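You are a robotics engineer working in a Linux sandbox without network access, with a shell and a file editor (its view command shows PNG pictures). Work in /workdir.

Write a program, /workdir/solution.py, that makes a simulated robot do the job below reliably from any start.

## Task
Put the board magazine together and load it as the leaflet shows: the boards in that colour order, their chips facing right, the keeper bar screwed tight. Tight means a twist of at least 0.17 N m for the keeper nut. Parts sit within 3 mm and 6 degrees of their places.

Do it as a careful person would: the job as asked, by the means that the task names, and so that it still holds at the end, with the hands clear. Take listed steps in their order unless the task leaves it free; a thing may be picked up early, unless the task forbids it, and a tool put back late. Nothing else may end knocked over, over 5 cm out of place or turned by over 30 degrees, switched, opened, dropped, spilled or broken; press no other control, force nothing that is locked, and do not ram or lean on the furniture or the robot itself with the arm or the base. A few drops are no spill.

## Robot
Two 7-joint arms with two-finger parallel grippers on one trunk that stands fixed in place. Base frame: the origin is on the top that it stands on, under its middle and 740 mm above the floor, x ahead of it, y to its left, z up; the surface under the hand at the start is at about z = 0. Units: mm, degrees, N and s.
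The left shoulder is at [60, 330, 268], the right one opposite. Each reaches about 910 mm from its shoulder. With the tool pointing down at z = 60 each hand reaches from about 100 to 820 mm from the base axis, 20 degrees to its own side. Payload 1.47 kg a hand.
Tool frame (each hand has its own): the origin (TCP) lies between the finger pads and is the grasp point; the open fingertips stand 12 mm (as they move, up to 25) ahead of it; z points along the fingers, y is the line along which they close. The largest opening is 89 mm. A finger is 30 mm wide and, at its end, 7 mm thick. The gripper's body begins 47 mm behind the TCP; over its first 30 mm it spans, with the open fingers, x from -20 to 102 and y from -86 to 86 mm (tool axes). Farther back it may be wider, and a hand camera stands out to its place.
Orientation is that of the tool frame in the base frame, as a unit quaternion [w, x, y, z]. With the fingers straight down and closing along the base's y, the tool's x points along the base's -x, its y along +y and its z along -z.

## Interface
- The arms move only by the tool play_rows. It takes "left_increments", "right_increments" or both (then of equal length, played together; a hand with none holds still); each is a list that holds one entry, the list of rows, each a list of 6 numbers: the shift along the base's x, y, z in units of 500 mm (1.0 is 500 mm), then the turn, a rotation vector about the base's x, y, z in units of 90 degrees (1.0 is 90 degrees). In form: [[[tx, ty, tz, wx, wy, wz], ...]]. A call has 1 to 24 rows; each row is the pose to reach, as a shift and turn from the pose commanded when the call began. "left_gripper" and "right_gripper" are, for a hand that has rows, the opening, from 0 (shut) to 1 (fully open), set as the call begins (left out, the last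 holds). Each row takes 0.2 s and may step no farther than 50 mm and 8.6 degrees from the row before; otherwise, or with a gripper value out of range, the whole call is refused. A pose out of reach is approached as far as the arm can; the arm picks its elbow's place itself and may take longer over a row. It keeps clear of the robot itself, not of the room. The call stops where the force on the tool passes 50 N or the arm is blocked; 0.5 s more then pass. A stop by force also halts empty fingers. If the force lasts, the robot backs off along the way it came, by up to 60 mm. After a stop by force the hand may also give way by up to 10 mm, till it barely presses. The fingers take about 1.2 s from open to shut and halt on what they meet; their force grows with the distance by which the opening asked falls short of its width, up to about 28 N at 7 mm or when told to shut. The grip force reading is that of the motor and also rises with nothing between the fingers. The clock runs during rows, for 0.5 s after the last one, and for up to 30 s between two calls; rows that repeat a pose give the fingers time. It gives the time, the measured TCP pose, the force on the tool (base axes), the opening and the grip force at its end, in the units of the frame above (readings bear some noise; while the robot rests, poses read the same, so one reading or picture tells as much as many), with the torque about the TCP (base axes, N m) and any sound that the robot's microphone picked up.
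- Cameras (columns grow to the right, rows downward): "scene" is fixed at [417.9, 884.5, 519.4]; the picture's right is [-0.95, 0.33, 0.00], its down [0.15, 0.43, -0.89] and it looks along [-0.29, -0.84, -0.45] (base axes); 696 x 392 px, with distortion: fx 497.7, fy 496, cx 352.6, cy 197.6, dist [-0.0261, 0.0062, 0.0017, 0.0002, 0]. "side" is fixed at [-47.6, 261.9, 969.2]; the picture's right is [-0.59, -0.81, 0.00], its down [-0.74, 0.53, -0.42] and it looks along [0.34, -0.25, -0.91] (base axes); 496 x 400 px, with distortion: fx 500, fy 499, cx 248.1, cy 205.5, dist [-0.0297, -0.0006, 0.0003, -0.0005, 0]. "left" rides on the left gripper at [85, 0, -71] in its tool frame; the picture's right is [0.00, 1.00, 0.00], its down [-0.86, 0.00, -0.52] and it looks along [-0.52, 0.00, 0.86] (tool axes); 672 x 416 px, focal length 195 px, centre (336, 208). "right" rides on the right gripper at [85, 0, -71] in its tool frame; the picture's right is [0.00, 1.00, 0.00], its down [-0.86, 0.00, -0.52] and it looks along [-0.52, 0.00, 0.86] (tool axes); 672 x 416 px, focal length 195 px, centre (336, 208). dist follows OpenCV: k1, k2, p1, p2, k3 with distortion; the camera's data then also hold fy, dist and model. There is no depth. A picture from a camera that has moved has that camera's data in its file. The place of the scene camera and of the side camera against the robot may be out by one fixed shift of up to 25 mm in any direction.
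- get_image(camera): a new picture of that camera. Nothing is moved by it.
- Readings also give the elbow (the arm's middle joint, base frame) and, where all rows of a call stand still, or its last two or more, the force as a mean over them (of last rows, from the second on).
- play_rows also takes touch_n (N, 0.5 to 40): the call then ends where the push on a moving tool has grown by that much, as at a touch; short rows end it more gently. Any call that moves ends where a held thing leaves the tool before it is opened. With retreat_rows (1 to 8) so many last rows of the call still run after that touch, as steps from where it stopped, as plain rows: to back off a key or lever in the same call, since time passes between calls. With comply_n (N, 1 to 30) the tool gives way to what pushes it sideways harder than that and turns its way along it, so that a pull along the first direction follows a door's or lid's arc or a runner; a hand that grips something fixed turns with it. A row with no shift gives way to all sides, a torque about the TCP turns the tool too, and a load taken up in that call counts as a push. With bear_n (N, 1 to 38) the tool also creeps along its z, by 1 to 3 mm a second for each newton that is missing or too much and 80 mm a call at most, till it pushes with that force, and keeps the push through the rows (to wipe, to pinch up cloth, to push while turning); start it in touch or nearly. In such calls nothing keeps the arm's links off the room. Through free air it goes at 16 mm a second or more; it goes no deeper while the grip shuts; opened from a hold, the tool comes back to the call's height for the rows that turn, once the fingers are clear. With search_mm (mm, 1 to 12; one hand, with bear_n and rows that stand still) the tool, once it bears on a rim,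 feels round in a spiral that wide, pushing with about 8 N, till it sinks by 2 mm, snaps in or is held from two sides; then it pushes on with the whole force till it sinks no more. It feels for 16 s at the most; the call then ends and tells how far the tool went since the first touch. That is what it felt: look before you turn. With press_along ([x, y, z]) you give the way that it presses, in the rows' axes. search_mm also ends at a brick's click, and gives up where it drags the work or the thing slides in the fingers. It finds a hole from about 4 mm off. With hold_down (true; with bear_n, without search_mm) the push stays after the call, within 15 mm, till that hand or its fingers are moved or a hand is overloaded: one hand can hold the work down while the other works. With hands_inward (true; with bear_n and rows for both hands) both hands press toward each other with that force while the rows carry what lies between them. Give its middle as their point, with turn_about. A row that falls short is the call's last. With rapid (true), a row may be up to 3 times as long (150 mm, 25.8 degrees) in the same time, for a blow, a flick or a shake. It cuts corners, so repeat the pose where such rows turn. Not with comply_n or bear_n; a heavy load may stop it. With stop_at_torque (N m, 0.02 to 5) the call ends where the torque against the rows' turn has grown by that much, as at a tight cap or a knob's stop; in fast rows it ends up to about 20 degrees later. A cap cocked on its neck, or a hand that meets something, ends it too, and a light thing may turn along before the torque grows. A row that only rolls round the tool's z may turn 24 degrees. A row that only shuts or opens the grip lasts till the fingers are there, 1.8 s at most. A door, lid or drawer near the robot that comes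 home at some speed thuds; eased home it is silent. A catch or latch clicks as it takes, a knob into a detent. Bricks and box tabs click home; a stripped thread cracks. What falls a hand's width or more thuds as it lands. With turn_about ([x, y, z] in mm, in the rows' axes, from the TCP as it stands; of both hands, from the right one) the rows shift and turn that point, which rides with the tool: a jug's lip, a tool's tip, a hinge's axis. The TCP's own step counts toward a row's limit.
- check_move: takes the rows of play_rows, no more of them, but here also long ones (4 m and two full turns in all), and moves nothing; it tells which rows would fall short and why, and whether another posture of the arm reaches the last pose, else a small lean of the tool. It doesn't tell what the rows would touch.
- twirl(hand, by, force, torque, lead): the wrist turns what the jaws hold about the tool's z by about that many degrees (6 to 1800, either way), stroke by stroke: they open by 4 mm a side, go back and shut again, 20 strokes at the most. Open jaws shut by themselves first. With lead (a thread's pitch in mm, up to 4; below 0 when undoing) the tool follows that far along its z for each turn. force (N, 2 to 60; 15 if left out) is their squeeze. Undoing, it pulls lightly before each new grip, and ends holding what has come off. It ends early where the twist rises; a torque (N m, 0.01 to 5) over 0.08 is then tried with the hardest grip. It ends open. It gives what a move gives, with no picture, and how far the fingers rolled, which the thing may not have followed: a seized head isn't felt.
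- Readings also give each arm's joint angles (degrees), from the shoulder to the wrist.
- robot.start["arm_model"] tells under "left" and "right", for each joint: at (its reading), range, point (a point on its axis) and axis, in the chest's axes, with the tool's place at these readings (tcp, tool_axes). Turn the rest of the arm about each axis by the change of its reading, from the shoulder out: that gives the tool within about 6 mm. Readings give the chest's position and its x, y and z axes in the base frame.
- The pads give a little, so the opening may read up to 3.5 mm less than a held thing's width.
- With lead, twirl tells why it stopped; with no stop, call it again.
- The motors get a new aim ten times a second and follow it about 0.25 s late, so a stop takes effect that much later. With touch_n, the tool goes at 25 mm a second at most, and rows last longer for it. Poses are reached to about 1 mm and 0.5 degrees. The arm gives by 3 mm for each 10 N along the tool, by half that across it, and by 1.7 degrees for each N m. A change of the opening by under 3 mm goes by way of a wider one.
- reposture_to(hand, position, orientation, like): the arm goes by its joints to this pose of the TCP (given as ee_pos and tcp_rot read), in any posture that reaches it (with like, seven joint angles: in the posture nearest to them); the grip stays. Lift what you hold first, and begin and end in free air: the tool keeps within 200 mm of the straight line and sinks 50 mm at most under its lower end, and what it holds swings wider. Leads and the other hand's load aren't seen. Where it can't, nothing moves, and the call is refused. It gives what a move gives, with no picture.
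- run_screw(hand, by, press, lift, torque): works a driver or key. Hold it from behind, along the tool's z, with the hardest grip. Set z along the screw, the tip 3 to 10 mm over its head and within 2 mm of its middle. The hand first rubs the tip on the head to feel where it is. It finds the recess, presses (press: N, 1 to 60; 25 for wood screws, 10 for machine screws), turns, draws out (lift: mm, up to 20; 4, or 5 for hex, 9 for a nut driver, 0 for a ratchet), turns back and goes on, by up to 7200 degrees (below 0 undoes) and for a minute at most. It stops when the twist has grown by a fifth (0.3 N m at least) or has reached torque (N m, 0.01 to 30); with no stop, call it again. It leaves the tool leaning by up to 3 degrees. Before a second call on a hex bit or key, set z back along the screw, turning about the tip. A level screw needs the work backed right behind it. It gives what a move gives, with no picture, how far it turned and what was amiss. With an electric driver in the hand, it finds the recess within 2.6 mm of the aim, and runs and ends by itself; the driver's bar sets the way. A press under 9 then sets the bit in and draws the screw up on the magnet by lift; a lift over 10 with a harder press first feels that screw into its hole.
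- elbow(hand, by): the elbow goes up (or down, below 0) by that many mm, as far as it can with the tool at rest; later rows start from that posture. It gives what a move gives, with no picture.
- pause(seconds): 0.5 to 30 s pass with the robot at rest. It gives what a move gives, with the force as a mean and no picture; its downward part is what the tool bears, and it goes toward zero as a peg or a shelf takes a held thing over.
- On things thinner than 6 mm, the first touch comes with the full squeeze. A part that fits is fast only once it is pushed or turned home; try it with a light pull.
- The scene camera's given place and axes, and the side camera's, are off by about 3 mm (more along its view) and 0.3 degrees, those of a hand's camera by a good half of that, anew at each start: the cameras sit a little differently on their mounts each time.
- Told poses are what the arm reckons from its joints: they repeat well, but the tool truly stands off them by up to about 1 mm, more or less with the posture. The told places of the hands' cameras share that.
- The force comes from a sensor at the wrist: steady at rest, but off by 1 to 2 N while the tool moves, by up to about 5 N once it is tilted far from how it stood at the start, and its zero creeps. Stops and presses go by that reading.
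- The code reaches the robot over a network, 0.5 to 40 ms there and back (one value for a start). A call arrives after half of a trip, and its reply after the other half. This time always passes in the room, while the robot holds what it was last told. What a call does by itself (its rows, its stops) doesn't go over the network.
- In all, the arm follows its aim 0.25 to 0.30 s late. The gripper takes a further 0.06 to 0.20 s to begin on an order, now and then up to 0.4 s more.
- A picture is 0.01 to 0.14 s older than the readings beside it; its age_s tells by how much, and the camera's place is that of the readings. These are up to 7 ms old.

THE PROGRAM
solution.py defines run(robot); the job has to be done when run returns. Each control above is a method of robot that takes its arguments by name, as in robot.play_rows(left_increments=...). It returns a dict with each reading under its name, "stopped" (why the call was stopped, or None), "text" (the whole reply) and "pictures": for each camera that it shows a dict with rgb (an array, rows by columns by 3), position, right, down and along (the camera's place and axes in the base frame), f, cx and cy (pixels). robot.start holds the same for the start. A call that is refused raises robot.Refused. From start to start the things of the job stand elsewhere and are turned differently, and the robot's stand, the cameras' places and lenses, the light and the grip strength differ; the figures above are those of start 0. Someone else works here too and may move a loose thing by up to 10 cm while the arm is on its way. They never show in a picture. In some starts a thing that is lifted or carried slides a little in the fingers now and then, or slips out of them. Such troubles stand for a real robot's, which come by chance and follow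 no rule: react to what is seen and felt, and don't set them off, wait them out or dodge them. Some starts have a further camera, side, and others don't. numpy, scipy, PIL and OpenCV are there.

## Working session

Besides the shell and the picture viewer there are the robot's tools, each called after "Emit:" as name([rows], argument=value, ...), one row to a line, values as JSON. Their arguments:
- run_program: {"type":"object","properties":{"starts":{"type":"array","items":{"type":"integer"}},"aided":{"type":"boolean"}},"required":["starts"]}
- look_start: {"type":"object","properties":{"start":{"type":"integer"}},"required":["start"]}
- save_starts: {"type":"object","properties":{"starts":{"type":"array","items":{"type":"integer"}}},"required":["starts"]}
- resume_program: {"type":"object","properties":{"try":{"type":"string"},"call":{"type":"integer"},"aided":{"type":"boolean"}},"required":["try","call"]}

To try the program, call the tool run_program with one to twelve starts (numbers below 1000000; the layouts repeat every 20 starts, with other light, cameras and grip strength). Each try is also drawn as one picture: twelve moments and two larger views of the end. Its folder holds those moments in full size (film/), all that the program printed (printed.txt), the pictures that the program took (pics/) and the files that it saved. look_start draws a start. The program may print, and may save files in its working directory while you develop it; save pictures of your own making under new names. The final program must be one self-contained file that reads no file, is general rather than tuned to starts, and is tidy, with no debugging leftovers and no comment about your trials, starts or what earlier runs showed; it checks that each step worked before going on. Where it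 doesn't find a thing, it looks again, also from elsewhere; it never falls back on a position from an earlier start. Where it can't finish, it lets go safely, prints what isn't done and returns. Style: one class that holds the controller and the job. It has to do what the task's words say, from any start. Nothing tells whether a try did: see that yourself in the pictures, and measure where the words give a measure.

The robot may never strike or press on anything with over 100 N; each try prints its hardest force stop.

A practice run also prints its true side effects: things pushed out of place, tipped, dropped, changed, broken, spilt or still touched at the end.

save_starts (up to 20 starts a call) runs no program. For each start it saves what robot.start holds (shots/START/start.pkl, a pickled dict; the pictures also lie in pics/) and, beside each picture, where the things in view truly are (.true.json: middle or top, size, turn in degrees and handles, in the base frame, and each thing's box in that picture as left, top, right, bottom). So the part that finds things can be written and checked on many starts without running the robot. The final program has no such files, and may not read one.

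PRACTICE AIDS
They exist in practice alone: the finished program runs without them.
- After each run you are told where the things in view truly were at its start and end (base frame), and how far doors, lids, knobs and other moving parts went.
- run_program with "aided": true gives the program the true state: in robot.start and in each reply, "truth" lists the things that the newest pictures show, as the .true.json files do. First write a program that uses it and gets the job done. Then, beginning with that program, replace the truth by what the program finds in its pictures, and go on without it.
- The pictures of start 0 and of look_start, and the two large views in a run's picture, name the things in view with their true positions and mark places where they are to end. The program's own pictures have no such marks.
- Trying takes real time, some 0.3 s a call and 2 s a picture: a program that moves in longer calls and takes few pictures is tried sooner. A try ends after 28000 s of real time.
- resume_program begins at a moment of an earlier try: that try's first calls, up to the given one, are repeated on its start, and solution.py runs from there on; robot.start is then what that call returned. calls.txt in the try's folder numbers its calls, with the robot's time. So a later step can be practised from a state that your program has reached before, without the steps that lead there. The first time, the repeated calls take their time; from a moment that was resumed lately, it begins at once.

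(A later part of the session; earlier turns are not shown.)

```bash
cd /workdir; sed -n 480,905p src/d_job.py
```

```text
        self.move(hand, tool, pace=3, touch_n=6)
        short = moved(inverse(self.tool(hand)), tool[:3, 3])[2]
        if short < 5:
            self.grip(hand, 0)
        if short >= 5 or not -4 < self.opening(hand) - grasp.width < 3:
            self.let_go(hand, plan.opening)
            item.sure = giver is not None
            raise self.setback(f'the fingers did not get hold of the {item.kind.name}')
        off = untwist(inverse(self.tool(hand)) @ tool) * (1, 0, 1, 0, 1, 0)
        item.hand, item.grasp, item.hold = hand, grasp, twist(off) @ inverse(grasp.pose)
        if giver:
            self.let_go(giver, self.opening(giver) + 16, 90)
        else:
            self.move(hand, shift(z=25) @ self.tool(hand), pace=10)

    def let_go(self, hand, opening, back=HOVER):
        item = self.load(hand)
        if item:
            item.hand = None
        self.grip(hand, opening)
        self.move(hand, self.tool(hand) @ shift(z=-back), pace=15)

    def touches(self, item):
        """The poses in which shut fingers stand on a lying part, each with a cost; the cheapest first."""
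        known, shut, found = self.things(item), hand_solids(0), []
        for spot, yaw, (x, y) in product((0, 0.4, -0.4), range(0, 360, 45), LEANS):
            above = shift(*moved(item.pose, spot * item.kind.half[0] * X) + 60 * Z) @ turn(20 * x, 20 * y)
            tool = lowered(above @ turn(z=yaw) @ DOWN @ shift(z=-fingertip(0)), shut, placed(item.pose, item.solids))
            gap = clearance(placed(tool, shut), known, 8)
            if gap > 1:
                found.append((5 * abs(spot) + 2 * abs(x + y) + (8 - gap) / 2 + self.variety(), tool))
        return sorted(found, key=lambda touch: touch[0])

    def choose_drag(self, item):
        """A hand, the pose of its shut fingers on a lying part, and a way to drag it: to where it can be taken,
        or else as far as can be from where it has lain so far. None if it cannot be dragged."""
        known, touches, best = self.things(item), self.touches(item), SimpleNamespace(cost=np.inf)
        around = {hand: self.surroundings(hand, item, other=PARKED) for hand in HANDS}
        everything = joined(known, *(around[hand].robot for hand in HANDS))
        item.haunts.append(item.pose[:3, 3])

        def can_drag(hand, tool, way):
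            stops = [shift(z=40) @ tool, *(shift(*share * way) @ tool for share in (0, 0.4, 0.8, 1.15))]
            return all(clearance(placed(stop, hand_solids(0)), known, 2) > 1 for stop in stops) and all(
                self.tightness(hand, self.reach(hand, stops[0], stop), around[hand], 1) < 8 for stop in stops[1::3])

        for way, pose in sorted(slides(item, everything), key=lambda slide: length(slide[0]) / 30 + self.variety()):
            plan = self.choose_grasp(item, pose, HANDS)
            novelty = length(item.haunts - pose[:3, 3], axis=1).min()
            cost = (plan.cost if plan else 500 - 3 * novelty) + length(way) / 30 + 2 * self.variety()
            for (extra, tool), hand in product(touches, HANDS):
                if cost + extra < best.cost and can_drag(hand, tool, way):
                    best = SimpleNamespace(cost=cost + extra, hand=hand, tool=tool, way=way, pose=pose)
            if best.cost < 12 + 2 * self.variety():
                break
        return best if best.cost < np.inf else None

    def drag(self, item, plan):
        """Drags the part briskly, so that it rides over the slots, and a little farther than it is to go."""
        hand, self.setbacks = plan.hand, self.setbacks + 1
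        self.travel(hand, shift(z=40) @ plan.tool, 0)
        self.look(hand)
        self.move(hand, shift(z=-6) @ plan.tool, pace=3, touch_n=5)
        item.pose, item.sure = plan.pose, False
        self.bear(hand, 5, 4)
        self.bear(hand, 5, 4, 1.15 * plan.way)
        self.move(hand, shift(z=HOVER) @ self.tool(hand), pace=15)

    def pick_up(self, item, misses):
        """Takes the part. One that has strayed to where that cannot be done, or keeps failing, is dragged away."""
        plan = self.choose_grasp(item, steadied(item), HANDS)
        stuck = plan is None or misses % 4 == 3 and item.store is None and foot_of(item) is None
        way_out = self.choose_drag(item) if stuck else None
        if way_out:
            self.drag(item, way_out)
        elif plan:
            self.take(item, plan)
        else:
            raise RuntimeError(f'the {item.kind.name} lies where no hand can take it')

    def choose_meeting(self, item):
        """A pose in which the hand holds the part between the arms such that the other can see and take it."""
        giver, taker, side = item.hand, OTHER[item.hand], SIDE[item.hand]
        around, spots = self.surroundings(giver, other=PARKED), []
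        for yaw, lean, roll in product((0, 30, 60), (90, 60, 30), range(0, 360, 30)):
            held = turn(z=side * yaw) @ turn(x=-side * lean) @ DOWN @ turn(z=roll) @ item.hold
            awkward = 4 * (1 + held[:3, 2] @ unit(np.array((0.2, 0.4 * side, -0.9))))
            for x, y, z in product((300, 380), (60, -20, 140), (260, 330)) if awkward < 2.7 else ():
                pose = inverse(self.kit[giver]) @ frame((x, -side * y, z), *held[:3, :3].T)
                tool = pose @ inverse(item.hold)
                joints = self.reach(giver, tool, tool @ shift(z=-90))
                if joints is not None and self.room(giver, joints, around, 31) > 30:
                    hidden = 2 * abs(pose[2, 1]) * item.kind.thin
                    spots.append((strain(joints) + abs(joints[4]) / 60 + awkward + hidden + self.variety(), pose, tool))
        for _, pose, tool in sorted(spots, key=lambda spot: spot[0])[:40]:
            joints = self.reach(giver, tool)
            if self.free_at(giver, tool, around, 30) and self.choose_grasp(item, pose, [taker], joints):
                return tool
        return None

    def hand_over(self, item):
        """Holds the part between the arms, looks which way round it is, and takes it with the other hand."""
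        giver, taker = item.hand, OTHER[item.hand]
        meeting = self.choose_meeting(item)
        if meeting is None:
            return self.lay_down(item)
        self.travel(giver, meeting)
        self.station(taker, item.pose)
        views = self.look_with_both()
        item.pose = best_by_edges(views, item.solids, self.things(item), flips_of(item.kind, item.pose),
                                  (3, 1, 3, 2, 4, 2), self.tool(giver))[0]
        item.hold = inverse(self.tool(giver)) @ item.pose
        plan = self.choose_grasp(item, item.pose, [taker], self.joints(giver))
        if plan is None:
            raise self.setback(f'the {item.kind.name} has to be held another way')
        self.take(item, plan)

    # ------------------------------------------------------------ putting in

    def check_hold(self, item):
        """Sees with both cameras how the part sits in the fingers. The pads leave it free only to slide and turn
        between them. A nut may have turned far, and a part that had gone astray may be the other way round."""
        views, tool, known = self.look_with_both(), self.tool(item.hand), self.things(item)
        tilt, pads = 0.12 if item.kind.thin else 1, tool @ shift(z=15)
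        starts = [(1.5, 0), (6, 0), *((6, angle) for angle in (-60, -40, -20, 20, 40, 60) if item.kind is NUT)]
        near, *others = (fit_pose(views, item.solids, known, stepped(item.pose, np.r_[0, 0, 0, angle * tool[:3, 1]]),
                                  (free, 0.7, free, tilt, free, tilt), pads) for free, angle in starts)
        far = max(others, key=lambda fit: fit[1])
        pose, seen = far if far[1] > near[1] + 0.08 else near
        if item.store is None and item.kind is not NUT:
            pose, seen = best_by_edges(views, item.solids, known, flips_of(item.kind, pose),
                                       (1.5, 0.7, 1.5, tilt, 1.5, tilt), pads)
        if seen < 0.35:
            raise self.setback(f'the {item.kind.name} cannot be made out in the fingers')
        turned = length(step_between(item.pose, pose)[3:])
        item.pose, item.hold = pose, inverse(tool) @ pose
        if turned > 12:
            raise InterruptedError(f'the {item.kind.name} has turned in the fingers')
        return views

    def drift_of_walls(self, views):
        """How the places between the walls have moved, if these have slid along their slots by much."""
        fits = [(fit_pose(views, wall.solids, self.things(wall), wall.pose, (2, 0.3, 0.3, 0.3, 0.1, 0.1)), wall.pose)
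                for wall in self.walls]
        slid = [(pose - before)[1, 3] for (pose, seen), before in fits if seen > 0.5] or [0]
        return spanning(slid[0], slid[-1]) if np.abs(slid).max() > 1.8 else shift()

    def line_up(self, item, goal):
        """Brings the held part just above its seat, by what the cameras show. Gives how the seat has drifted."""
        drift = shift()
        for gap in (10, 6, 6):
            views = self.check_hold(item)
            if gap == 10 and item.kind in (PLATE, BOARD):
                drift = shift(*goal[:3, 3]) @ self.drift_of_walls(views) @ shift(*-goal[:3, 3])
            error = step_between(drift @ goal, item.pose)
            self.move(item.hand, shift(z=item.kind.stroke + gap) @ drift @ goal @ inverse(item.hold), pace=12)
            if gap < 10 and length(error[:2]) < 1.2 and length(error[3:]) < (4 if item.kind is NUT else 1):
                break
        return drift

    def lower(self, item, goal, drop):
        """Lets the part down into its seat, and tells whether it went in. A thin part that catches is first
        shifted the way the rim pushes it; after that the hand feels for the seat in a spiral."""
        hand, kind, over = item.hand, item.kind, goal @ inverse(item.hold)
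        remedies = ['shift'] * 2 * kind.thin + ['feel'] * 2 * kind.search

        def height():
            return item.pose[2, 3] - goal[2, 3]

        for _ in range(8):
            if length((over @ item.hold - goal)[:2, 3]) > 4.5:
                return kind.thin and height() < drop + 1.5
            if not self.move(hand, shift(z=drop or -3) @ over, pace=2, touch_n=5):
                return True
            caught = height()
            if caught > drop + 1.5:
                self.bear(hand, 8, 4)
            if height() < drop + 1.5:
                return True
            if caught - height() > 1.5:
                continue
            if height() < kind.stroke - kind.needed or not remedies:
                break
            push = (self.kit[hand] @ goal)[:3, 1] @ self.reading[hand + '_contact_force']
            if remedies.pop(0) == 'shift' and (abs(push) > 0.8 or not kind.search):
                over = shift(*np.sign(push) * 0.8 * goal[:3, 1]) @ over
            else:
                self.bear(hand, 10, 2, search_mm=3)
            if caught - height() > 2:
                over = shift(z=-height()) @ self.tool(hand)
            else:
                self.move(hand, shift(z=4) @ self.tool(hand), shift(z=height() + 4) @ over)
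        return height() < kind.stroke - kind.needed

    def put_in(self, item):
        """Carries the held part to its seat, lowers it, draws drifted walls back with it and lets go.
        If it is held badly, gets a new hold."""
        hand, kind = item.hand, item.kind
        if not item.grasp.placing:
            return self.hand_over(item)
        seat = self.choose_seat(item, hand, item.grasp, item.hold, self.joints(hand)[6])
        if seat:
            self.travel(hand, shift(z=kind.stroke + 25) @ seat.goal @ inverse(item.hold))
            face = heading(self.tool(hand)) + 90 * (kind is NUT)
            self.station(OTHER[hand], shift(*seat.goal[:3, 3] + kind.stroke * Z) @ turn(z=face))
            drift = self.line_up(item, seat.goal)
            seat = self.choose_seat(item, hand, item.grasp, item.hold, 0, [seat.goal])
        if seat is None:
            return self.lay_down(item)
        if not self.lower(item, drift @ seat.goal, seat.drop):
            self.move(hand, shift(z=kind.stroke + 15) @ self.tool(hand), pace=10)
            raise self.setback(f'the {kind.name} did not go in')
        if length(untwist(drift)) > 0.1:
            self.move(hand, inverse(drift) @ self.tool(hand), pace=1, touch_n=8)
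        self.let_go(hand, item.grasp.width + 6)
        item.pose = seat.goal
        self.inspect(item)

    def inspect(self, item):
        """Measures how the part stands after it was let go."""
        views = self.look_with_both()
        item.pose, seen = fit_pose(views, item.solids, self.things(item), item.pose, (1, 0.7, 5, 1.2, 2, 0.5))
        item.sure = seen > 0.35

    def press_home(self, item):
        """Presses the part down with shut fingers, and so feels whether it is all the way in."""
        top, shut = item.goal @ shift(z=item.kind.half[2] + fingertip(0)), hand_solids(0)
        ways = [(hand, top @ turn(z=yaw) @ DOWN) for hand in HANDS for yaw in (0, 90, 180, 270)]
        ways = [(hand, tool) for hand, tool in ways if clearance(placed(tool, shut), self.things(item), 2) > 1
                and self.tightness(hand, self.reach(hand, tool), self.surroundings(hand, other=PARKED), 1) < np.inf]
        if ways:
            hand, tool = min(ways, key=lambda way: length(step_between(self.tool(way[0]), way[1])))
            self.travel(hand, shift(z=error_of(item)[0][2] + 25) @ tool, 0)
            self.bear(hand, 10, 24)
            item.sure = abs((self.tool(hand) - tool)[2, 3]) < 3.5
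            item.pose = item.goal if item.sure else item.pose
            self.move(hand, tool @ shift(z=-HOVER), pace=15)

    def lay_down(self, item):
        """Lowers the held part onto a free spot of the table beside the kit, and lets it go."""
        hand, side = item.hand, SIDE[item.hand]
        around, self.setbacks = self.surroundings(hand, other=PARKED), self.setbacks + 1
        for y, x, yaw in product((470, 520, 420), (60, 160, -20), (90, 0, 180, 270)):
            lean = 35 * (item.kind.thin and abs(item.hold[1, 1]) > 0.7)
            tool = shift(x, side * y, 400) @ turn(z=yaw) @ turn(x=lean) @ DOWN
            load = joined(placed(tool @ item.hold, item.solids), placed(tool, hand_solids(self.opening(hand))))
            rest = shift(z=-clearance(load, GROUND[:1], 500))
            if clearance(placed(rest, load), around.things[around.things['paint'] != 'table']) > 30 and all(
                    self.free_at(hand, shift(z=z) @ rest @ tool, around, 12) for z in (30, 90)):
                self.travel(hand, shift(z=30) @ rest @ tool)
                self.move(hand, shift(z=-4) @ rest @ tool, pace=3, touch_n=5)
                item.sure = False
                return self.let_go(hand, min(self.opening(hand) + 30, FULL_OPENING))
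        raise RuntimeError(f'there is no room to lay the {item.kind.name} down')

    def install(self, item):
        """Brings a part from wherever it is to its place, starting afresh after each mishap."""
        self.setbacks, self.caution, pressed, misses = 0, 0.0, False, 0
        for _ in range(32):
            try:
                if item.hand:
                    pressed, misses = False, 0
                    self.put_in(item)
                elif not item.sure:
                    self.locate(item)
                elif is_home(item):
                    item.pose = shift(*error_of(item)[0] * item.kind.play) @ item.goal
                    return
                elif stands_high(item) and not pressed:
                    pressed = True
                    self.press_home(item)
                else:
                    misses += 1
                    self.pick_up(item, misses - 1)
            except InterruptedError as mishap:
                print(f'{mishap}; trying again')
        raise RuntimeError(f'the {item.kind.name} could not be put in')

    def tighten(self, nut):
        """Runs a nut that stands on its stud down to the bar and twists it tight."""
        on_stud = shift(*nut.goal[:2, 3], nut.pose[2, 3]) @ turn(z=180) @ DOWN @ shift(z=4.5 - fingertip(24))
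        options = [(strain(joints), hand) for hand in HANDS
                   for joints in [self.reach(hand, on_stud @ shift(z=-HOVER), on_stud)] if joints is not None]
        if not options:
            raise RuntimeError('a stud is out of reach')
        hand = min(options)[1]
        self.park(OTHER[hand])
        self.travel(hand, on_stud @ shift(z=-HOVER), 38)
        self.look(hand)
        self.move(hand, on_stud @ shift(z=-18))
        self.move(hand, on_stud, pace=4, touch_n=6)
        tight = any('rose to the torque' in self.call('twirl', hand=hand, by=1800, force=15, torque=NUT_TWIST, lead=1)
                    for _ in range(5))
        self.let_go(hand, 38)
        nut.pose = shift(*nut.goal[:2, 3], NUT_HOME)
        self.station(OTHER[hand], nut.pose)
        self.inspect(nut)
        return tight and nut.sure and nut.pose[2, 3] < NUT_HOME + 2

    # ------------------------------------------------------------ the job

    def take_stock(self):
        """Finds the kit, the leaflet and the parts, and learns how the cameras sit on the hands."""
        self.walls = [part(WALL, wall_solids(), shift(146 + 17.4 * s, 0, 8) @ turn(z=-90 * s) @ turn(x=3) @ shift(z=36),
                           shift(WALL_X * s, 0, 50) @ turn(z=-90 * s)) for s in (-1, 1)]
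        self.plates = [part(PLATE, plate_solids(), shift(-36, 225 * s, 30) @ turn(z=90)) for s in SIDES]
        self.boards = [part(BOARD, board_solids(), shift(x, y * s, 8) @ turn(x=4) @ shift(z=44))
                       for s in SIDES for y in (200, 280) for x in (46, 126)]
        self.bar = part(BAR, bar_solids(), shift(88, 0, 20) @ turn(z=90), shift(z=121) @ turn(z=90))
        self.nuts = [part(NUT, nut_solids(), None) for _ in SIDES]
        self.parts = [*self.walls, *self.plates, *self.boards, self.bar, *self.nuts]
        views = []
        for hand in HANDS:
            own = self.overview(hand)
            if len(own) < 2:
                own += self.overview(hand)
            if len(own) < 2:
                raise RuntimeError('the kit is nowhere to be seen')
            self.mount[hand] = calibrate(own)
            self.sightings[hand] = [view.told @ self.mount[hand] @ inverse(view.pose) for view in own]
            self.kit[hand] = self.usual_kit(hand)
            views += own
        self.read_order(views)
        self.read_racks(views)
        for nut in self.nuts:
            self.identify(nut, views)

    def read_order(self, views):
        """Reads the leaflet in all pictures, and from closer by till two readings agree."""
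        readings = list(filter(None, map(read_leaflet, views)))
        for x, y in ((100, -100), (130, -30), (130, -170), (70, 40), (130, 110), (70, -240)):
            hand = 'right' if moved(self.kit['right'], (x, y, 0))[1] < 60 else 'left'
            pose = shift(x, y, 300) @ turn(y=-12) @ DOWN
            if self.reach(hand, pose) is None:
                continue
            self.travel(hand, pose, FULL_OPENING)
            reading = read_leaflet(self.look(hand))
            if reading:
                self.leaflet = placed(reading[0], LEAFLET)
                if any(reading[1] == other[1] for other in readings):
                    self.order = reading[1]
                    return print('the leaflet shows', ', '.join(self.order))
                readings.append(reading)
        raise RuntimeError('the leaflet could not be read')

    def read_racks(self, views):
        """The colour of each board, by the vote of the pictures in which nothing hides it."""
        for board in self.boards:
            points = moved(board.pose, [(x, 0, z) for x in (-14, -7, 0, 7, 14) for z in (20, 27, 34, 40)])
            known = self.things(board)
            votes = [colour_at(view, points) for view in views if
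                     (cast(view.pose[:3, 3], points - view.pose[:3, 3], joined(known, view.robot))[0] > 1).all()]
            if not set(votes) & set(COLOURS):
                votes = [colour_at(view, points) for view in self.look_around(board.pose[:3, 3], 130)]
            board.colour = max(COLOURS, key=votes.count)
            board.solids = board_solids(board.colour)
        if sorted(board.colour for board in self.boards) != sorted(self.order):
            raise RuntimeError('the boards in the racks do not match the leaflet')

    def across_walls(self, y, z):
        """The place of a plate or a board that spans the walls as they truly stand."""
        return shift(0, y, z) @ spanning(*(wall.pose[1, 3] for wall in self.walls))

    def build_walls(self):
        for wall in self.walls:
            self.install(wall)

    def fit_plates(self):
        for plate, side in zip(self.plates, SIDES):
            plate.goal = self.across_walls(side * PLATE_Y, 64)
            self.install(plate)

    def load_boards(self):
        """The left four and then the right four, each from the middle outward. A board comes from the far
        rack if it can, which leaves the near hand free to watch it."""
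        for groove in (3, 2, 1, 0, 4, 5, 6, 7):
            board = min((board for board in self.boards if board.goal is None and board.colour == self.order[groove]),
                        key=lambda board: (board.pose[1, 3] * GROOVES[groove] > 0, -abs(board.pose[1, 3])))
            board.goal = self.across_walls(GROOVES[groove], 72)
            self.install(board)

    def lay_bar(self):
        self.install(self.bar)

    def screw_nuts(self):
        self.nuts.sort(key=lambda nut: np.inf if nut.pose is None else -nut.pose[1, 3])
        for nut, side in zip(self.nuts, SIDES):
            nut.goal = shift(0, side * STUD_Y, NUT_STARTED)
            for _ in range(3):
                self.install(nut)
                try:
                    if self.tighten(nut):
                        break
                except InterruptedError as mishap:
                    print(f'{mishap}; trying again')
            else:
                raise RuntimeError('a keeper nut could not be tightened')

    def clear_hands(self):
        """Lays down what a hand still holds, and parks both hands."""
        for hand in sorted(HANDS, key=lambda hand: self.load(hand) is None):
            for _ in range(3):
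                try:
                    if self.load(hand):
                        self.lay_down(self.load(hand))
                    self.park(hand)
                    break
                except (RuntimeError, InterruptedError) as trouble:
                    print(trouble)

    def do_job(self):
        steps = [('taking stock', self.take_stock), ('the walls', self.build_walls),
                 ('the end plates', self.fit_plates), ('the boards', self.load_boards),
                 ('the keeper bar', self.lay_bar), ('the keeper nuts', self.screw_nuts)]
        try:
            while steps:
                steps[0][1]()
                steps.pop(0)
            print('the magazine is built, loaded and screwed tight')
        except (RuntimeError, InterruptedError) as trouble:
            print(f'stopped, as {trouble}. Not done:', ', '.join(name for name, _ in steps))
        self.clear_hands()


def run(robot):
    MagazineBuilder(robot).do_job()
```

```bash
cd /workdir; cat src/a_geom.py src/b_model.py
```

```text
"""Builds the board magazine from its kit and loads it as the leaflet shows.

Poses are 4 x 4 matrices (mm). The job is planned in the kit's frame: its origin lies on the table under the
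middle of the magazine's base, x points away from the robot, y to the left and z up. Every picture is first
matched to a model of the kit, so that parts, their places and the hands are all measured against the kit.
"""
from functools import lru_cache
from itertools import product
from types import SimpleNamespace

import cv2
import numpy as np
from scipy.optimize import least_squares
from scipy.spatial.transform import Rotation


# ---------------------------------------------------------------- poses

def shift(x=0.0, y=0.0, z=0.0):
    pose = np.eye(4)
    pose[:3, 3] = x, y, z
    return pose


def twist(six):
    """The pose of a shift (mm) and a rotation vector (degrees)."""
    pose = shift(*six[:3])
    pose[:3, :3] = cv2.Rodrigues(np.radians(np.array(six[3:], float)))[0]
    return pose


def untwist(pose):
    return np.r_[pose[:3, 3], Rotation.from_matrix(pose[:3, :3]).as_rotvec(degrees=True)]


def turn(x=0.0, y=0.0, z=0.0):
    return twist([0, 0, 0, x, y, z])


def frame(origin, x, y, z):
    pose = np.eye(4)
    pose[:3] = np.column_stack([x, y, z, origin])
    return pose


def squared(pose):
    """The pose with its axes made exactly square to each other."""
    left, _, right = np.linalg.svd(pose[:3, :3])
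    return frame(pose[:3, 3], *(left @ right).T)


def step_between(start, goal):
    """The shift and the rotation vector, both in the outer axes, that lead from one pose to another."""
    return np.r_[goal[:3, 3] - start[:3, 3], untwist(goal @ inverse(start))[3:]]


def stepped(start, six):
    pose = turn(*six[3:]) @ start
    pose[:3, 3] = start[:3, 3] + six[:3]
    return pose


def path_through(poses, pace):
    """The first pose, and all on the straight way through the others in steps of at most pace mm."""
    path = list(poses[:1])
    for pose in poses[1:]:
        start, step = path[-1], step_between(path[-1], pose)
        count = int(max(length(step[:3]) / pace, length(step[3:]) / 7.8)) + 1
        path += [stepped(start, step * k / count) for k in range(1, count + 1)]
    return path


def moved(pose, points):
    return np.asarray(points, float) @ pose[..., :3, :3].swapaxes(-1, -2) + (
        pose[:3, 3] if pose.ndim == 2 else pose[:, None, :3, 3])


def unit(vector):
    return vector / np.maximum(np.linalg.norm(vector, axis=-1, keepdims=True), 1e-9)


def heading(pose):
    return np.degrees(np.arctan2(pose[1, 0], pose[0, 0]))


def lean_of(pose):
    """The angle between the pose's z and straight up."""
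    return np.degrees(np.arccos(np.clip(pose[2, 2], -1, 1)))


inverse = np.linalg.inv
length = np.linalg.norm
DOWN = turn(y=180)


# ---------------------------------------------------------------- solids: boxes and cylinders

SOLID = np.dtype([('box', float, (4, 4)), ('paint', 'U8'), ('round', bool)])


def solid(x, y, z, paint='unknown', is_round=False):
    """A box, or the upright cylinder in it. Each side is given as its two ends or as half its length.
    Where the paint is unknown, nothing is expected of the pictures."""
    ends = np.array([sorted(side) if np.ndim(side) else (-side, side) for side in (x, y, z)], float)
    box = shift(*ends.mean(1)) @ np.diag([*np.diff(ends)[:, 0] / 2, 1])
    return np.array([(box, paint, is_round)], SOLID)


def placed(pose, solids):
    solids = solids.copy()
    solids['box'] = pose @ solids['box']
    return solids


def joined(*groups):
    return np.concatenate([np.zeros(0, SOLID), *groups])


def swept(solids):
    """The solids on a short way up and a longer one down."""
    return joined(*(placed(shift(z=z), solids) for z in (30, 0, -40, -80)))


def strut(start, end, half_x, half_y, is_round=False):
    """A link of the robot from one point to another."""
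    along = unit(np.subtract(end, start))
    across = unit(np.cross(along, (1, 0, 0) if abs(along[0]) < 0.9 else (0, 1, 0)))
    link = solid(half_x, half_y, (0, length(np.subtract(end, start))), is_round=is_round)
    return placed(frame(start, np.cross(across, along), across, along), link)


def clearance(first, second, most=60.0):
    """The gap between two groups of solids, by separating axes; below zero where they overlap."""
    def bounds(solids):
        return solids['box'][:, :3, 3], np.abs(solids['box'][:, :3, :3]).sum(2)

    def extent(solids, axes):
        span = np.abs(axes @ solids['box'][:, :3, :3])
        flat = np.where(solids['round'][:, None], np.hypot(span[..., 0], span[..., 1]), span[..., :2].sum(2))
        return flat + span[..., 2]

    (middle_a, half_a), (middle_b, half_b) = bounds(first), bounds(second)
    i, j = np.nonzero((np.abs(middle_a[:, None] - middle_b) - half_a[:, None] - half_b).max(2) < most)
    if not len(i):
        return most
    a, b, apart = first[i], second[j], (middle_a[i] - middle_b[j])[:, None]
    axes_a, axes_b = (unit(s['box'][:, :3, :3].swapaxes(1, 2)) for s in (a, b))
    radial = [apart - (apart * axes).sum(2, keepdims=True) * axes for axes in (axes_a, axes_b)]
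    crossed = np.cross(axes_a[:, :, None], axes_b[:, None]).reshape(-1, 9, 3)
    axes = np.concatenate([axes_a, axes_b, crossed, *radial], 1)
    gaps = np.abs((unit(axes) * apart).sum(2)) - extent(a, unit(axes)) - extent(b, unit(axes))
    return min(most, np.where(length(axes, axis=2) > 1e-3, gaps, -np.inf).max(1).min())


def cast(origin, rays, solids):
    """For each ray: how many ray lengths away it first meets a solid, and which one (-1 for none)."""
    into = inverse(solids['box'])
    start = moved(into, [origin]).astype(np.float32)
    along = (rays @ into[:, :3, :3].swapaxes(1, 2)).astype(np.float32)
    along[np.abs(along) < 1e-9] = 1e-9
    middle, half = -start / along, 1 / np.abs(along)
    enter, leave = (middle - half).max(2), (middle + half).min(2)
    start, along, is_round = start[solids['round'], :, :2], along[solids['round'], :, :2], solids['round']
    speed = (along ** 2).sum(2)
    middle = -(start * along).sum(2) / speed
    room = 1 - ((start + middle[..., None] * along) ** 2).sum(2)
    half = np.sign(room) * np.sqrt(np.abs(room) / speed)
    enter[is_round] = np.maximum(enter[is_round], middle - half)
    leave[is_round] = np.minimum(leave[is_round], middle + half)
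    enter[(enter > leave) | (enter < 0)] = np.inf
    reach = enter.min(0)
    return reach, np.where(np.isfinite(reach), enter.argmin(0), -1)


def prism_edges(sides):
    """The edges of a unit prism: both ends and the normals of the two faces that meet there."""
    edges = []
    for k in range(sides):
        a, b, face, next_face = ((np.cos(t), np.sin(t), 0) for t in
                                 2 * np.pi / sides * (k + np.array([-0.5, 0.5, 0, 1])))
        a, b = (np.array(end) / np.cos(np.pi / sides) for end in (a, b))
        up = np.array([0, 0, 1])
        edges += [(a + up, b + up, face, up), (a - up, b - up, face, -up), (b - up, b + up, face, next_face)]
    return np.array(edges, float)


EDGES = {False: prism_edges(4), True: prism_edges(24)}


# ---------------------------------------------------------------- the kit and its parts

PAINT = {'table': (72, 88, 106), 'beige': (134, 126, 110), 'foam': (166, 135, 135), 'grey': (136, 137, 141),
         'label': (200, 194, 182), 'black': (36, 35, 34), 'groove': (8, 8, 8), 'bright': (205, 205, 210),
         'steel': (100, 101, 104), 'yellow': (156, 130, 44), 'red': (125, 36, 36), 'green': (34, 96, 58),
         'blue': (33, 56, 104), 'paper': (175, 172, 165), 'room': (140, 137, 128)}
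COLOURS = ('red', 'green', 'blue')
SIDES = (1, -1)
STUD_Y, STUD_TOP = 123.5, 136.5
WALL_X, PLATE_Y = 38.3, 95.5
GROOVES = 77.0 - 22.0 * np.arange(8)

KIT = joined(
    solid((-69, 181), 360, (0, 8), 'beige'),
    solid(56, 138, (8, 28), 'grey'),
    solid((-54, -48), 30, (28, 28.3), 'label'),
    solid((118, 174), 118.3, (8, 20), 'foam'),
    *(solid((-2, 174.6), (s * 175.3, s * 304.1), (8, 20), 'foam') for s in SIDES),
    *(solid((-46, -26), (s * 162, s * 286), (8, 20), 'foam') for s in SIDES))
KIT_FITTINGS = joined(
    solid((-370, 440), 620, (-50, 0), 'table'),
    *(solid((75, 101), (s * 76, s * 84), (8, 16), 'foam') for s in SIDES),
    *(placed(shift(y=s * STUD_Y), solid(radius, radius, (28, top), 'steel', True))
      for s in SIDES for radius, top in ((7, 117), (4, STUD_TOP))))

GROUND = joined(KIT_FITTINGS[:1], KIT[:1])

LEAFLET_LEAN = 60.0
LEAFLET = joined(placed(turn(y=-LEAFLET_LEAN), solid((0, 297), 210, (-4, 0), 'paper')),
                 solid((0, 190), 210, (-4, 0), 'paper'))
PLAN_HEIGHT, PLAN_Y, PLAN_SCALE = 45.6, -99.8, 0.614


def wall_solids():
    """Like all flat parts, the wall lies along its x with its top toward z. Its ribs face -y."""
    return joined(solid(108, 2, (-36, 14), 'black'), solid(93.3, 2, (14, 36), 'black'),
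                  solid(88, (-5, -2), (-22, 36), 'black'),
                  *(solid((s * 97.7, s * 108), 2, (14, 36), 'black') for s in SIDES),
                  *(solid((x - 1.2, x + 1.2), (-5.05, -4.9), (-22, 30), 'groove') for x in GROOVES))


def plate_solids():
    return joined(solid(52, 2, (0, 22), 'yellow'), solid(36.1, 2, (-22, 0), 'yellow'),
                  *(solid((s * 40.5, s * 52), 2, (-22, 0), 'yellow') for s in SIDES))


def board_solids(colour='unknown'):
    """The chips face -y."""
    return joined(solid(36, 0.8, 44, colour), solid(30, 3.5, (32, 44), colour),
                  solid((-28, -20), (-6.8, -0.8), 24, 'black'), solid((19.5, 28.5), (-6.8, -0.8), 24, 'green'),
                  solid(7, (-3.3, -0.8), (-8, 13), 'black'))


def bar_solids():
    return joined(solid(135, 11, (3.9, 4), 'bright'), solid(135, 11, 3.9, 'steel'),
                  *(placed(shift(x=s * STUD_Y), solid(4.5, 4.5, (4, 4.05), 'black', True)) for s in SIDES))


def nut_solids():
    """A thumb nut: a disc round the origin, with its hub below."""
    return joined(solid(12, 12, 4, 'red', True), solid(6, 6, (-10, -4), 'red', True),
                  solid(3, 3, (-10.05, 4.05), 'black', True))


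# ---------------------------------------------------------------- the robot

HANDS = ('left', 'right')
SIDE, OTHER = {'left': 1, 'right': -1}, {'left': 'right', 'right': 'left'}
HOVER = 60.0
LEANS = ((0, 0), (1, 0), (-1, 0), (0, 1), (0, -1))
FULL_OPENING = 88.8
CAMERA = squared(frame((85, 0, -71), (0, 1, 0), (-0.857, 0, -0.515), (-0.515, 0, 0.857)))
PARKED = np.array([30.0, -35.0, 0.0, 78.0, 0.0, 72.0, 0.0])
# The mast between the arms, and the room's wall behind the table.
STAND = joined(solid(52, 52, (0, 85), is_round=True), solid((-110, 72), 26, (85, 117)),
               strut((-10, 0, 110), (-110, 0, 510), 16, 16, True), solid((680, 720), 1500, (0, 1500)))


def fingertip(opening):
    """How far the fingertips stand ahead of the TCP."""
    return np.sqrt(55 ** 2 - (opening / 2 - 8.7) ** 2) - 30


@lru_cache(maxsize=64)
def hand_solids(opening):
    """The gripper, its camera and the wrist, in the tool's frame."""
    tip, gap = fingertip(opening), opening / 2
    knee_y, knee_z = (np.interp(opening, (0, 30, 60, 89), run) for run in ((46, 60, 71, 80), (-43, -48, -56, -68)))
    fingers = [piece for s in SIDES for piece in (
        solid(16, (s * gap, s * (gap + 7)), (tip - 40, tip)),
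        solid(8.5, (s * gap, s * (gap + 14.6)), (tip - 40, tip - 10.5)),
        solid(6, (s * gap, s * (gap + 21)), (tip - 50, tip - 34)),
        strut((0, s * (gap + 15), tip - 42), (0, s * knee_y, knee_z), 6, 6),
        strut((0, s * knee_y, knee_z), (0, s * 42, -82), 6, 6),
        strut((0, s * (gap + 8), tip - 40), (0, s * 16, -62), 14, 6))]
    return joined(*fingers, solid((-25, 35), 54, (-80, -47)), solid(38, 54, (-150, -80)),
                  solid(39, 39, (-290, -150), is_round=True), solid((-57, -30), 16, (-120, -80)),
                  solid((35, 80), 8, (-125, -88)), solid((66, 108), 20, (-104, -62)))


def arm_model(start, hand):
    given, chest = start['arm_model'][hand], np.array(start['chest position'])
    axes = unit(np.array(given['axis'], float))
    return SimpleNamespace(at=np.array(given['at']), limits=np.array(given['range']).T, axes=axes,
                           points=np.array(given['point']) + chest, cross=np.cross(axes[:, None], -np.eye(3)),
                           tool=squared(frame(given['tcp'] + chest, *given['tool_axes'])))


def forward(arm, joints):
    """The tool's pose, and a point on each joint's axis with that axis."""
    angle = np.radians(joints - arm.at)[:, None, None]
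    links = np.tile(np.eye(4), (7, 1, 1))
    links[:, :3, :3] += np.sin(angle) * arm.cross + (1 - np.cos(angle)) * (arm.cross @ arm.cross)
    links[:, :3, 3] = arm.points - np.einsum('kij,kj->ki', links[:, :3, :3], arm.points)
    for k in range(1, 7):
        links[k] = links[k - 1] @ links[k]
    points = np.einsum('kij,kj->ki', links[:, :3, :3], arm.points) + links[:, :3, 3]
    return links[6] @ arm.tool, points, np.einsum('kij,kj->ki', links[:, :3, :3], arm.axes)


def follow(arm, goal, joints, rounds=8, elbow_up=0, limit=3):
    """The joint angles that the least change leads to at the goal, or None if they are out of range.
    In the first elbow_up rounds the elbow is also raised, and the wrist's rolls may wrap round."""
    joints = np.array(joints, float)
    for k in range(rounds):
        tool, points, axes = forward(arm, joints)
        error = np.r_[(goal - tool)[:3, 3] / 300, cv2.Rodrigues(goal[:3, :3] @ tool[:3, :3].T)[0][:, 0]]
        if k >= elbow_up and length(error) < 1e-3:
            inside = (joints > arm.limits[0] + limit) & (joints < arm.limits[1] - limit)
            return joints if inside.all() else None
        jacobian = np.vstack([np.cross(axes, tool[:3, 3] - points).T / 300, axes.T])
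        solver = jacobian.T @ inverse(jacobian @ jacobian.T + 1e-4 * np.eye(6))
        change = solver @ error
        if k < elbow_up:
            rise = np.r_[np.cross(axes[:3], points[3] - points[:3])[:, 2] / 300, 0, 0, 0, 0]
            rise[2] -= 0.15 * np.radians(joints[2])
            change += (np.eye(7) - solver @ jacobian) @ rise
        joints += np.degrees(change) * min(1, 0.35 / max(np.abs(change).max(), 1e-9))
        if elbow_up:
            joints[[4, 6]] = (joints[[4, 6]] + 180) % 360 - 180
            joints[[3, 5]] = np.maximum(joints[[3, 5]], 5)
    return None


def posture(arm, goal):
    """Joint angles with the elbow up that reach the goal, or None."""
    wrist = moved(goal, (0, 0, -250)) - arm.points[0]
    joints = np.array([arm.axes[0, 2] * np.degrees(np.arctan2(wrist[1], wrist[0])), -15, 0, 140, 0, 65, 0])
    tool, _, axes = forward(arm, joints)
    joints[6] = step_between(tool, goal)[3:] @ axes[6]
    return follow(arm, goal, joints, rounds=40, elbow_up=22)


def strain(joints):
    """A cost for a posture: least with the elbow well bent, and high where it is folded or stretched out."""
    return abs(joints[3] - 130) / 50 + max(joints[3] - 170, 0) / 3 + max(55 - joints[3], 0) / 10


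def arm_solids(arm, joints):
    """The column in two pieces, the shoulder, which bulges inward, and the links of the arm, in the base frame."""
    _, points, axes = forward(arm, joints)
    foot = points[0] * (1, 1, 0)
    return joined(strut(foot, foot + (0, 0, 14), 64, 64, True), strut(foot, points[0] + (0, 0, 45), 48, 48, True),
                  strut(points[1], points[1] - 135 * np.sign(foot[1]) * axes[1], 55, 55, True),
                  strut(0.55 * points[1] + 0.45 * points[3], points[3], 52, 52, True),
                  strut(points[3], points[5], 48, 48, True), strut(points[5], points[6], 42, 42, True))


# ---------------------------------------------------------------- how each kind of part is handled

X, Y, Z = np.eye(3)


def grasps(width, point, toward, closing, tilts, cost=0.0, placing=True, aside=0.0):
    """Ways to hold a part with the fingertips at a point of it, or aside of that, as tool poses in the part's
    frame. A grasp that is not for placing only serves to pick the part up and get a better hold of it."""
    return [SimpleNamespace(width=width, cost=cost + abs(tilt) / 15, placing=placing,
                            pose=frame(point, np.cross(way, toward), way, toward) @ turn(y=tilt)
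                            @ shift(aside * np.sign(tilt), 0, -fingertip(width)))
            for way in (closing, -closing) for tilt in {*tilts, *(-tilt for tilt in tilts)}]


def edge_grasps(width, closing, places):
    """Ways to take a part that lies on one face by two opposite edges."""
    return [grasp for s in SIDES for place, cost in places for depth in (6, 4.5, 3, 1.5)
            for grasp in grasps(width, place + s * depth * Y, s * Y, closing, (0, 15, 30), cost - depth / 2 + 3, False)]


def pinches(width, toward, places):
    """Ways to pinch a thin part that leans on something by the edge that is free."""
    return [grasp for place in places for grasp in grasps(width, place, toward, Y, (0, 20, 40), 0, False)]


def kind(name, half, ways, stroke, needed, drop, turns=(0,), flips=(), search=False, play=0.0, slack=18):
    """half: half the part's size. stroke: how far it goes down from first meeting its seat; needed: how much
    of that holds it; drop: how far above its seat it may be let go. turns: about its z, the ways it may be put
    in; flips: the turns after which it looks much the same; search: whether it may feel for its seat;
    play: the kit's axis along which its seat leaves it free; slack: how much wider the fingers may open for it."""
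    return SimpleNamespace(name=name, half=np.array(half, float), thin=half[1] <= 2, grasps=ways, stroke=stroke,
                           needed=needed, drop=drop, turns=turns, flips=flips, search=search, play=play, slack=slack)


HALF_TURNS = (turn(x=180), turn(y=180), turn(z=180))
WALL = kind('wall', (108, 2, 36), [
    *(grasp for x in (0, -12, 12) for grasp in grasps(7, (x, -1.5, 12), -Z, Y, (0, 12), abs(x) / 8)),
    *edge_grasps(72, Z, [(x * X, abs(abs(x) - 36) / 12) for x in (-80, -54, -36, -18, 18, 36, 54, 80)]),
    *pinches(7, Z, [(x, -1.5, -10) for x in (0, -35, 35, -70, 70)]),
    *pinches(7, -Z, [(x, -1.5, 16) for x in (-70, 70)]),
    *(grasp for s in SIDES for grasp in pinches(4, -s * X, [(s * 91, 0, z) for z in (0, -18)]))],
    stroke=14, needed=11.5, drop=1, flips=HALF_TURNS, search=True, play=Y)
PLATE = kind('end plate', (52, 2, 22), [
    *(grasp for x, tilts in ((15, (0,)), (7, (15, 22)), (0, (22, 30, 38))) for s in SIDES[:1 + bool(x)]
      for depth in (16, 12) for grasp in grasps(4, (s * x, 0, 22 - depth), -Z, Y, tilts, x / 15 + 12 - 0.75 * depth)),
    *edge_grasps(44, Z, [(x * X, (32 - abs(x)) / 8) for x in (-32, -20, 20, 32)]),
    *pinches(4, Z, [(x, 0, -9) for x in (0, -25, 25)]),
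    *(grasp for s in SIDES for grasp in pinches(4, -s * X, [(s * 37, 0, z) for z in (4, -6)]))],
    stroke=44, needed=26, drop=17, turns=(0, 180), flips=HALF_TURNS[:1], search=True)
BOARD = kind('board', (36, 0.8, 44), [
    *(grasp for x in (0, -10, 10) for grasp in grasps(7, (x, 0, 25), -Z, Y, (0, 10, 20), abs(x) / 5)),
    *edge_grasps(72, X, [(z * Z, abs(z) / 15) for z in (-28, -14, 0, 14)]),
    *pinches(1.6, Z, [(x, 0, -31) for x in (0, -16, 16)]),
    *(grasp for s in SIDES for grasp in pinches(7.6, -s * X, [(s * 17, -3, z) for z in (0, -14)]))],
    stroke=58, needed=30, drop=14, flips=HALF_TURNS)
BAR = kind('keeper bar', (135, 11, 4), [
    *(grasp for x in (0, -10, 10) for roll in (0, -11, 11, -20, 20) for depth in (4.5, 3.5)
      for toward, closing in [moved(turn(x=roll), (-Z, Y))]
      for grasp in grasps(22 + abs(roll) / 12, x * X + depth * toward, toward, closing, (0,),
                          abs(x) / 4 + abs(roll) / 15 - depth + 4.5)),
    *(grasp for s in SIDES for x in (-40, 40) for grasp in grasps(8, (x, 6 * s, 0), s * Y, Z, (0,), 0, False))],
    stroke=19.5, needed=11, drop=6, turns=(0, 180), search=True, slack=4.5)
NUT = kind('keeper nut', (12, 12, 4), [
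    *(grasp for yaw in range(0, 180, 15) for depth in (7, 4, 1.5) for aside in (0, 8, -8)
      for grasp in grasps(24, -depth * Z, -Z, moved(turn(z=yaw), Y), (15, 30, 45, 60) if aside else (0, 15, 30, 45),
                          (7 - depth) / 4 + abs(aside) / 12, aside=aside)),
    *(grasp for yaw in range(0, 180, 15) for grasp in grasps(12, -5.7 * Z, Z, moved(turn(z=yaw), Y), (0,), 0, False))],
    stroke=5.7, needed=3.5, drop=0, turns=range(0, 360, 30), flips=HALF_TURNS[:1], search=True, play=Z)
NUT_STARTED, NUT_HOME, NUT_TWIST = 141.0, 135.0, 0.25


def part(of_kind, solids, pose, goal=None):
    """A part. pose: where it was last seen, and sure: whether it should still be there; store: its place in the kit;
    goal: its place in the magazine; hand, hold and grasp: who holds it, its pose in that tool's frame, and how;
    haunts: the spots from which it had to be dragged."""
    return SimpleNamespace(kind=of_kind, solids=solids, pose=pose, sure=pose is not None, store=pose, goal=goal,
                           hand=None, hold=None, grasp=None, haunts=[])


def crowding(of_kind, grasp):
    """A cost for a first grasp: how little room it leaves for the other hand to take the part over."""
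    giver = placed(grasp.pose, hand_solids(grasp.width))
    gap = max(clearance(giver, placed(other.pose, hand_solids(other.width + 14)), 20) - other.cost
              for other in of_kind.grasps if other.placing and other.cost < 1.6)
    return (20 - gap) / 2 + 40 * (gap < 7)


def flips_of(of_kind, pose):
    """The pose, and those in which such a part looks much the same."""
    return [pose, *(pose @ flip for flip in of_kind.flips)]


def foot_of(item):
    """The middle of the lower edge of a thin part that stands in a slot, with upright axes; else None."""
    if not item.kind.thin or item.hand or lean_of(item.pose) > 11:
        return None
    return shift(*moved(item.pose, -item.kind.half[2] * Z)) @ turn(z=heading(item.pose))


def steadied(item):
    """The pose in which to grip a part: upright if it leans in a slot, level if it is thick and seems to tilt."""
    foot = foot_of(item)
    if foot is not None:
        return foot @ shift(z=item.kind.half[2])
    if not item.kind.thin and not item.hand and lean_of(item.pose) < 13:
        return shift(*item.pose[:3, 3]) @ turn(z=heading(item.pose))
    return item.pose


def error_of(item):
    """How far the part is from its goal: the shift in the kit's axes, and the angle."""
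    errors = [step_between(item.goal @ turn(z=yaw), item.pose) for yaw in item.kind.turns]
    angle = lean_of(item.pose) if item.kind is NUT else min(length(error[3:]) for error in errors)
    return errors[0][:3], angle


def lowered(pose, solids, onto):
    """The pose at which the solids, let down from above, meet the others."""
    for _ in range(80):
        gap = clearance(placed(pose, solids), onto)
        if gap < 0.2:
            break
        pose = shift(z=-max(gap, 0.5)) @ pose
    return pose


def rests_of_nut(point, known):
    """The ways in which a nut can lie under a point: on its hub, on its back, tipped over or on its rim."""
    return [lowered(shift(*point + 15 * Z) @ turn(z=yaw) @ turn(x=lean), nut_solids(), known)
            for yaw, lean in ((0, 0), (0, 180), *product(range(0, 360, 45), (45, 90)))]


def slides(item, known):
    """The level shifts that nothing keeps a strayed part from, each with the pose in which the part would end.
    It may ride up on what it leans on, and it lies down flat where it can."""
    face = item.pose[:3, item.kind.half.argmin()] * np.copysign(1, item.pose[2, item.kind.half.argmin()])
    flat = stepped(item.pose, np.r_[0, 0, 0, unit(np.cross(face, Z)) * np.degrees(np.arccos(min(face[2], 1)))])
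    least = min(clearance(placed(shift(z=2.5) @ item.pose, item.solids), known), 0) - 1
    for angle in range(0, 360, 30):
        along = turn(z=angle)[:3, 0]
        slope = max(-face @ along / face[2], 0) if face[2] > 0.7 else 0
        for distance in range(10, 101, 10):
            pose = shift(*distance * along + (2.5 + min(distance * slope, 14)) * Z) @ item.pose
            if clearance(placed(pose, item.solids), known) < least:
                break
            if distance in (20, 40, 70, 100):
                ends = [lowered(end, item.solids, known) for end in (pose, shift(*distance * along + 40 * Z) @ flat)]
                yield distance * along, min(ends, key=lambda end: end[2, 3])


def spanning(near, far):
    """The pose of what spans the walls, where these stand so far along their slots."""
    return shift(y=(near + far) / 2) @ turn(z=np.degrees((far - near) / (2 * WALL_X)))


def is_near(pose, place):
    return length(step_between(place, pose) / (5, 5, 5, 10, 10, 10)) < 1


def is_home(item):
    if item.hand or not item.sure:
        return False
    offset, angle = error_of(item)
    return length(offset[:2]) < 3.3 and -8 < offset[2] < 2.2 and angle < (20 if item.kind is NUT else 4.5)


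def stands_high(item):
    """Whether the part is in its seat, but has not gone all the way down."""
    offset, angle = error_of(item)
    return item.kind is not NUT and length(offset[:2]) < 4.5 and 0 < offset[2] < item.kind.stroke and angle < 10
```

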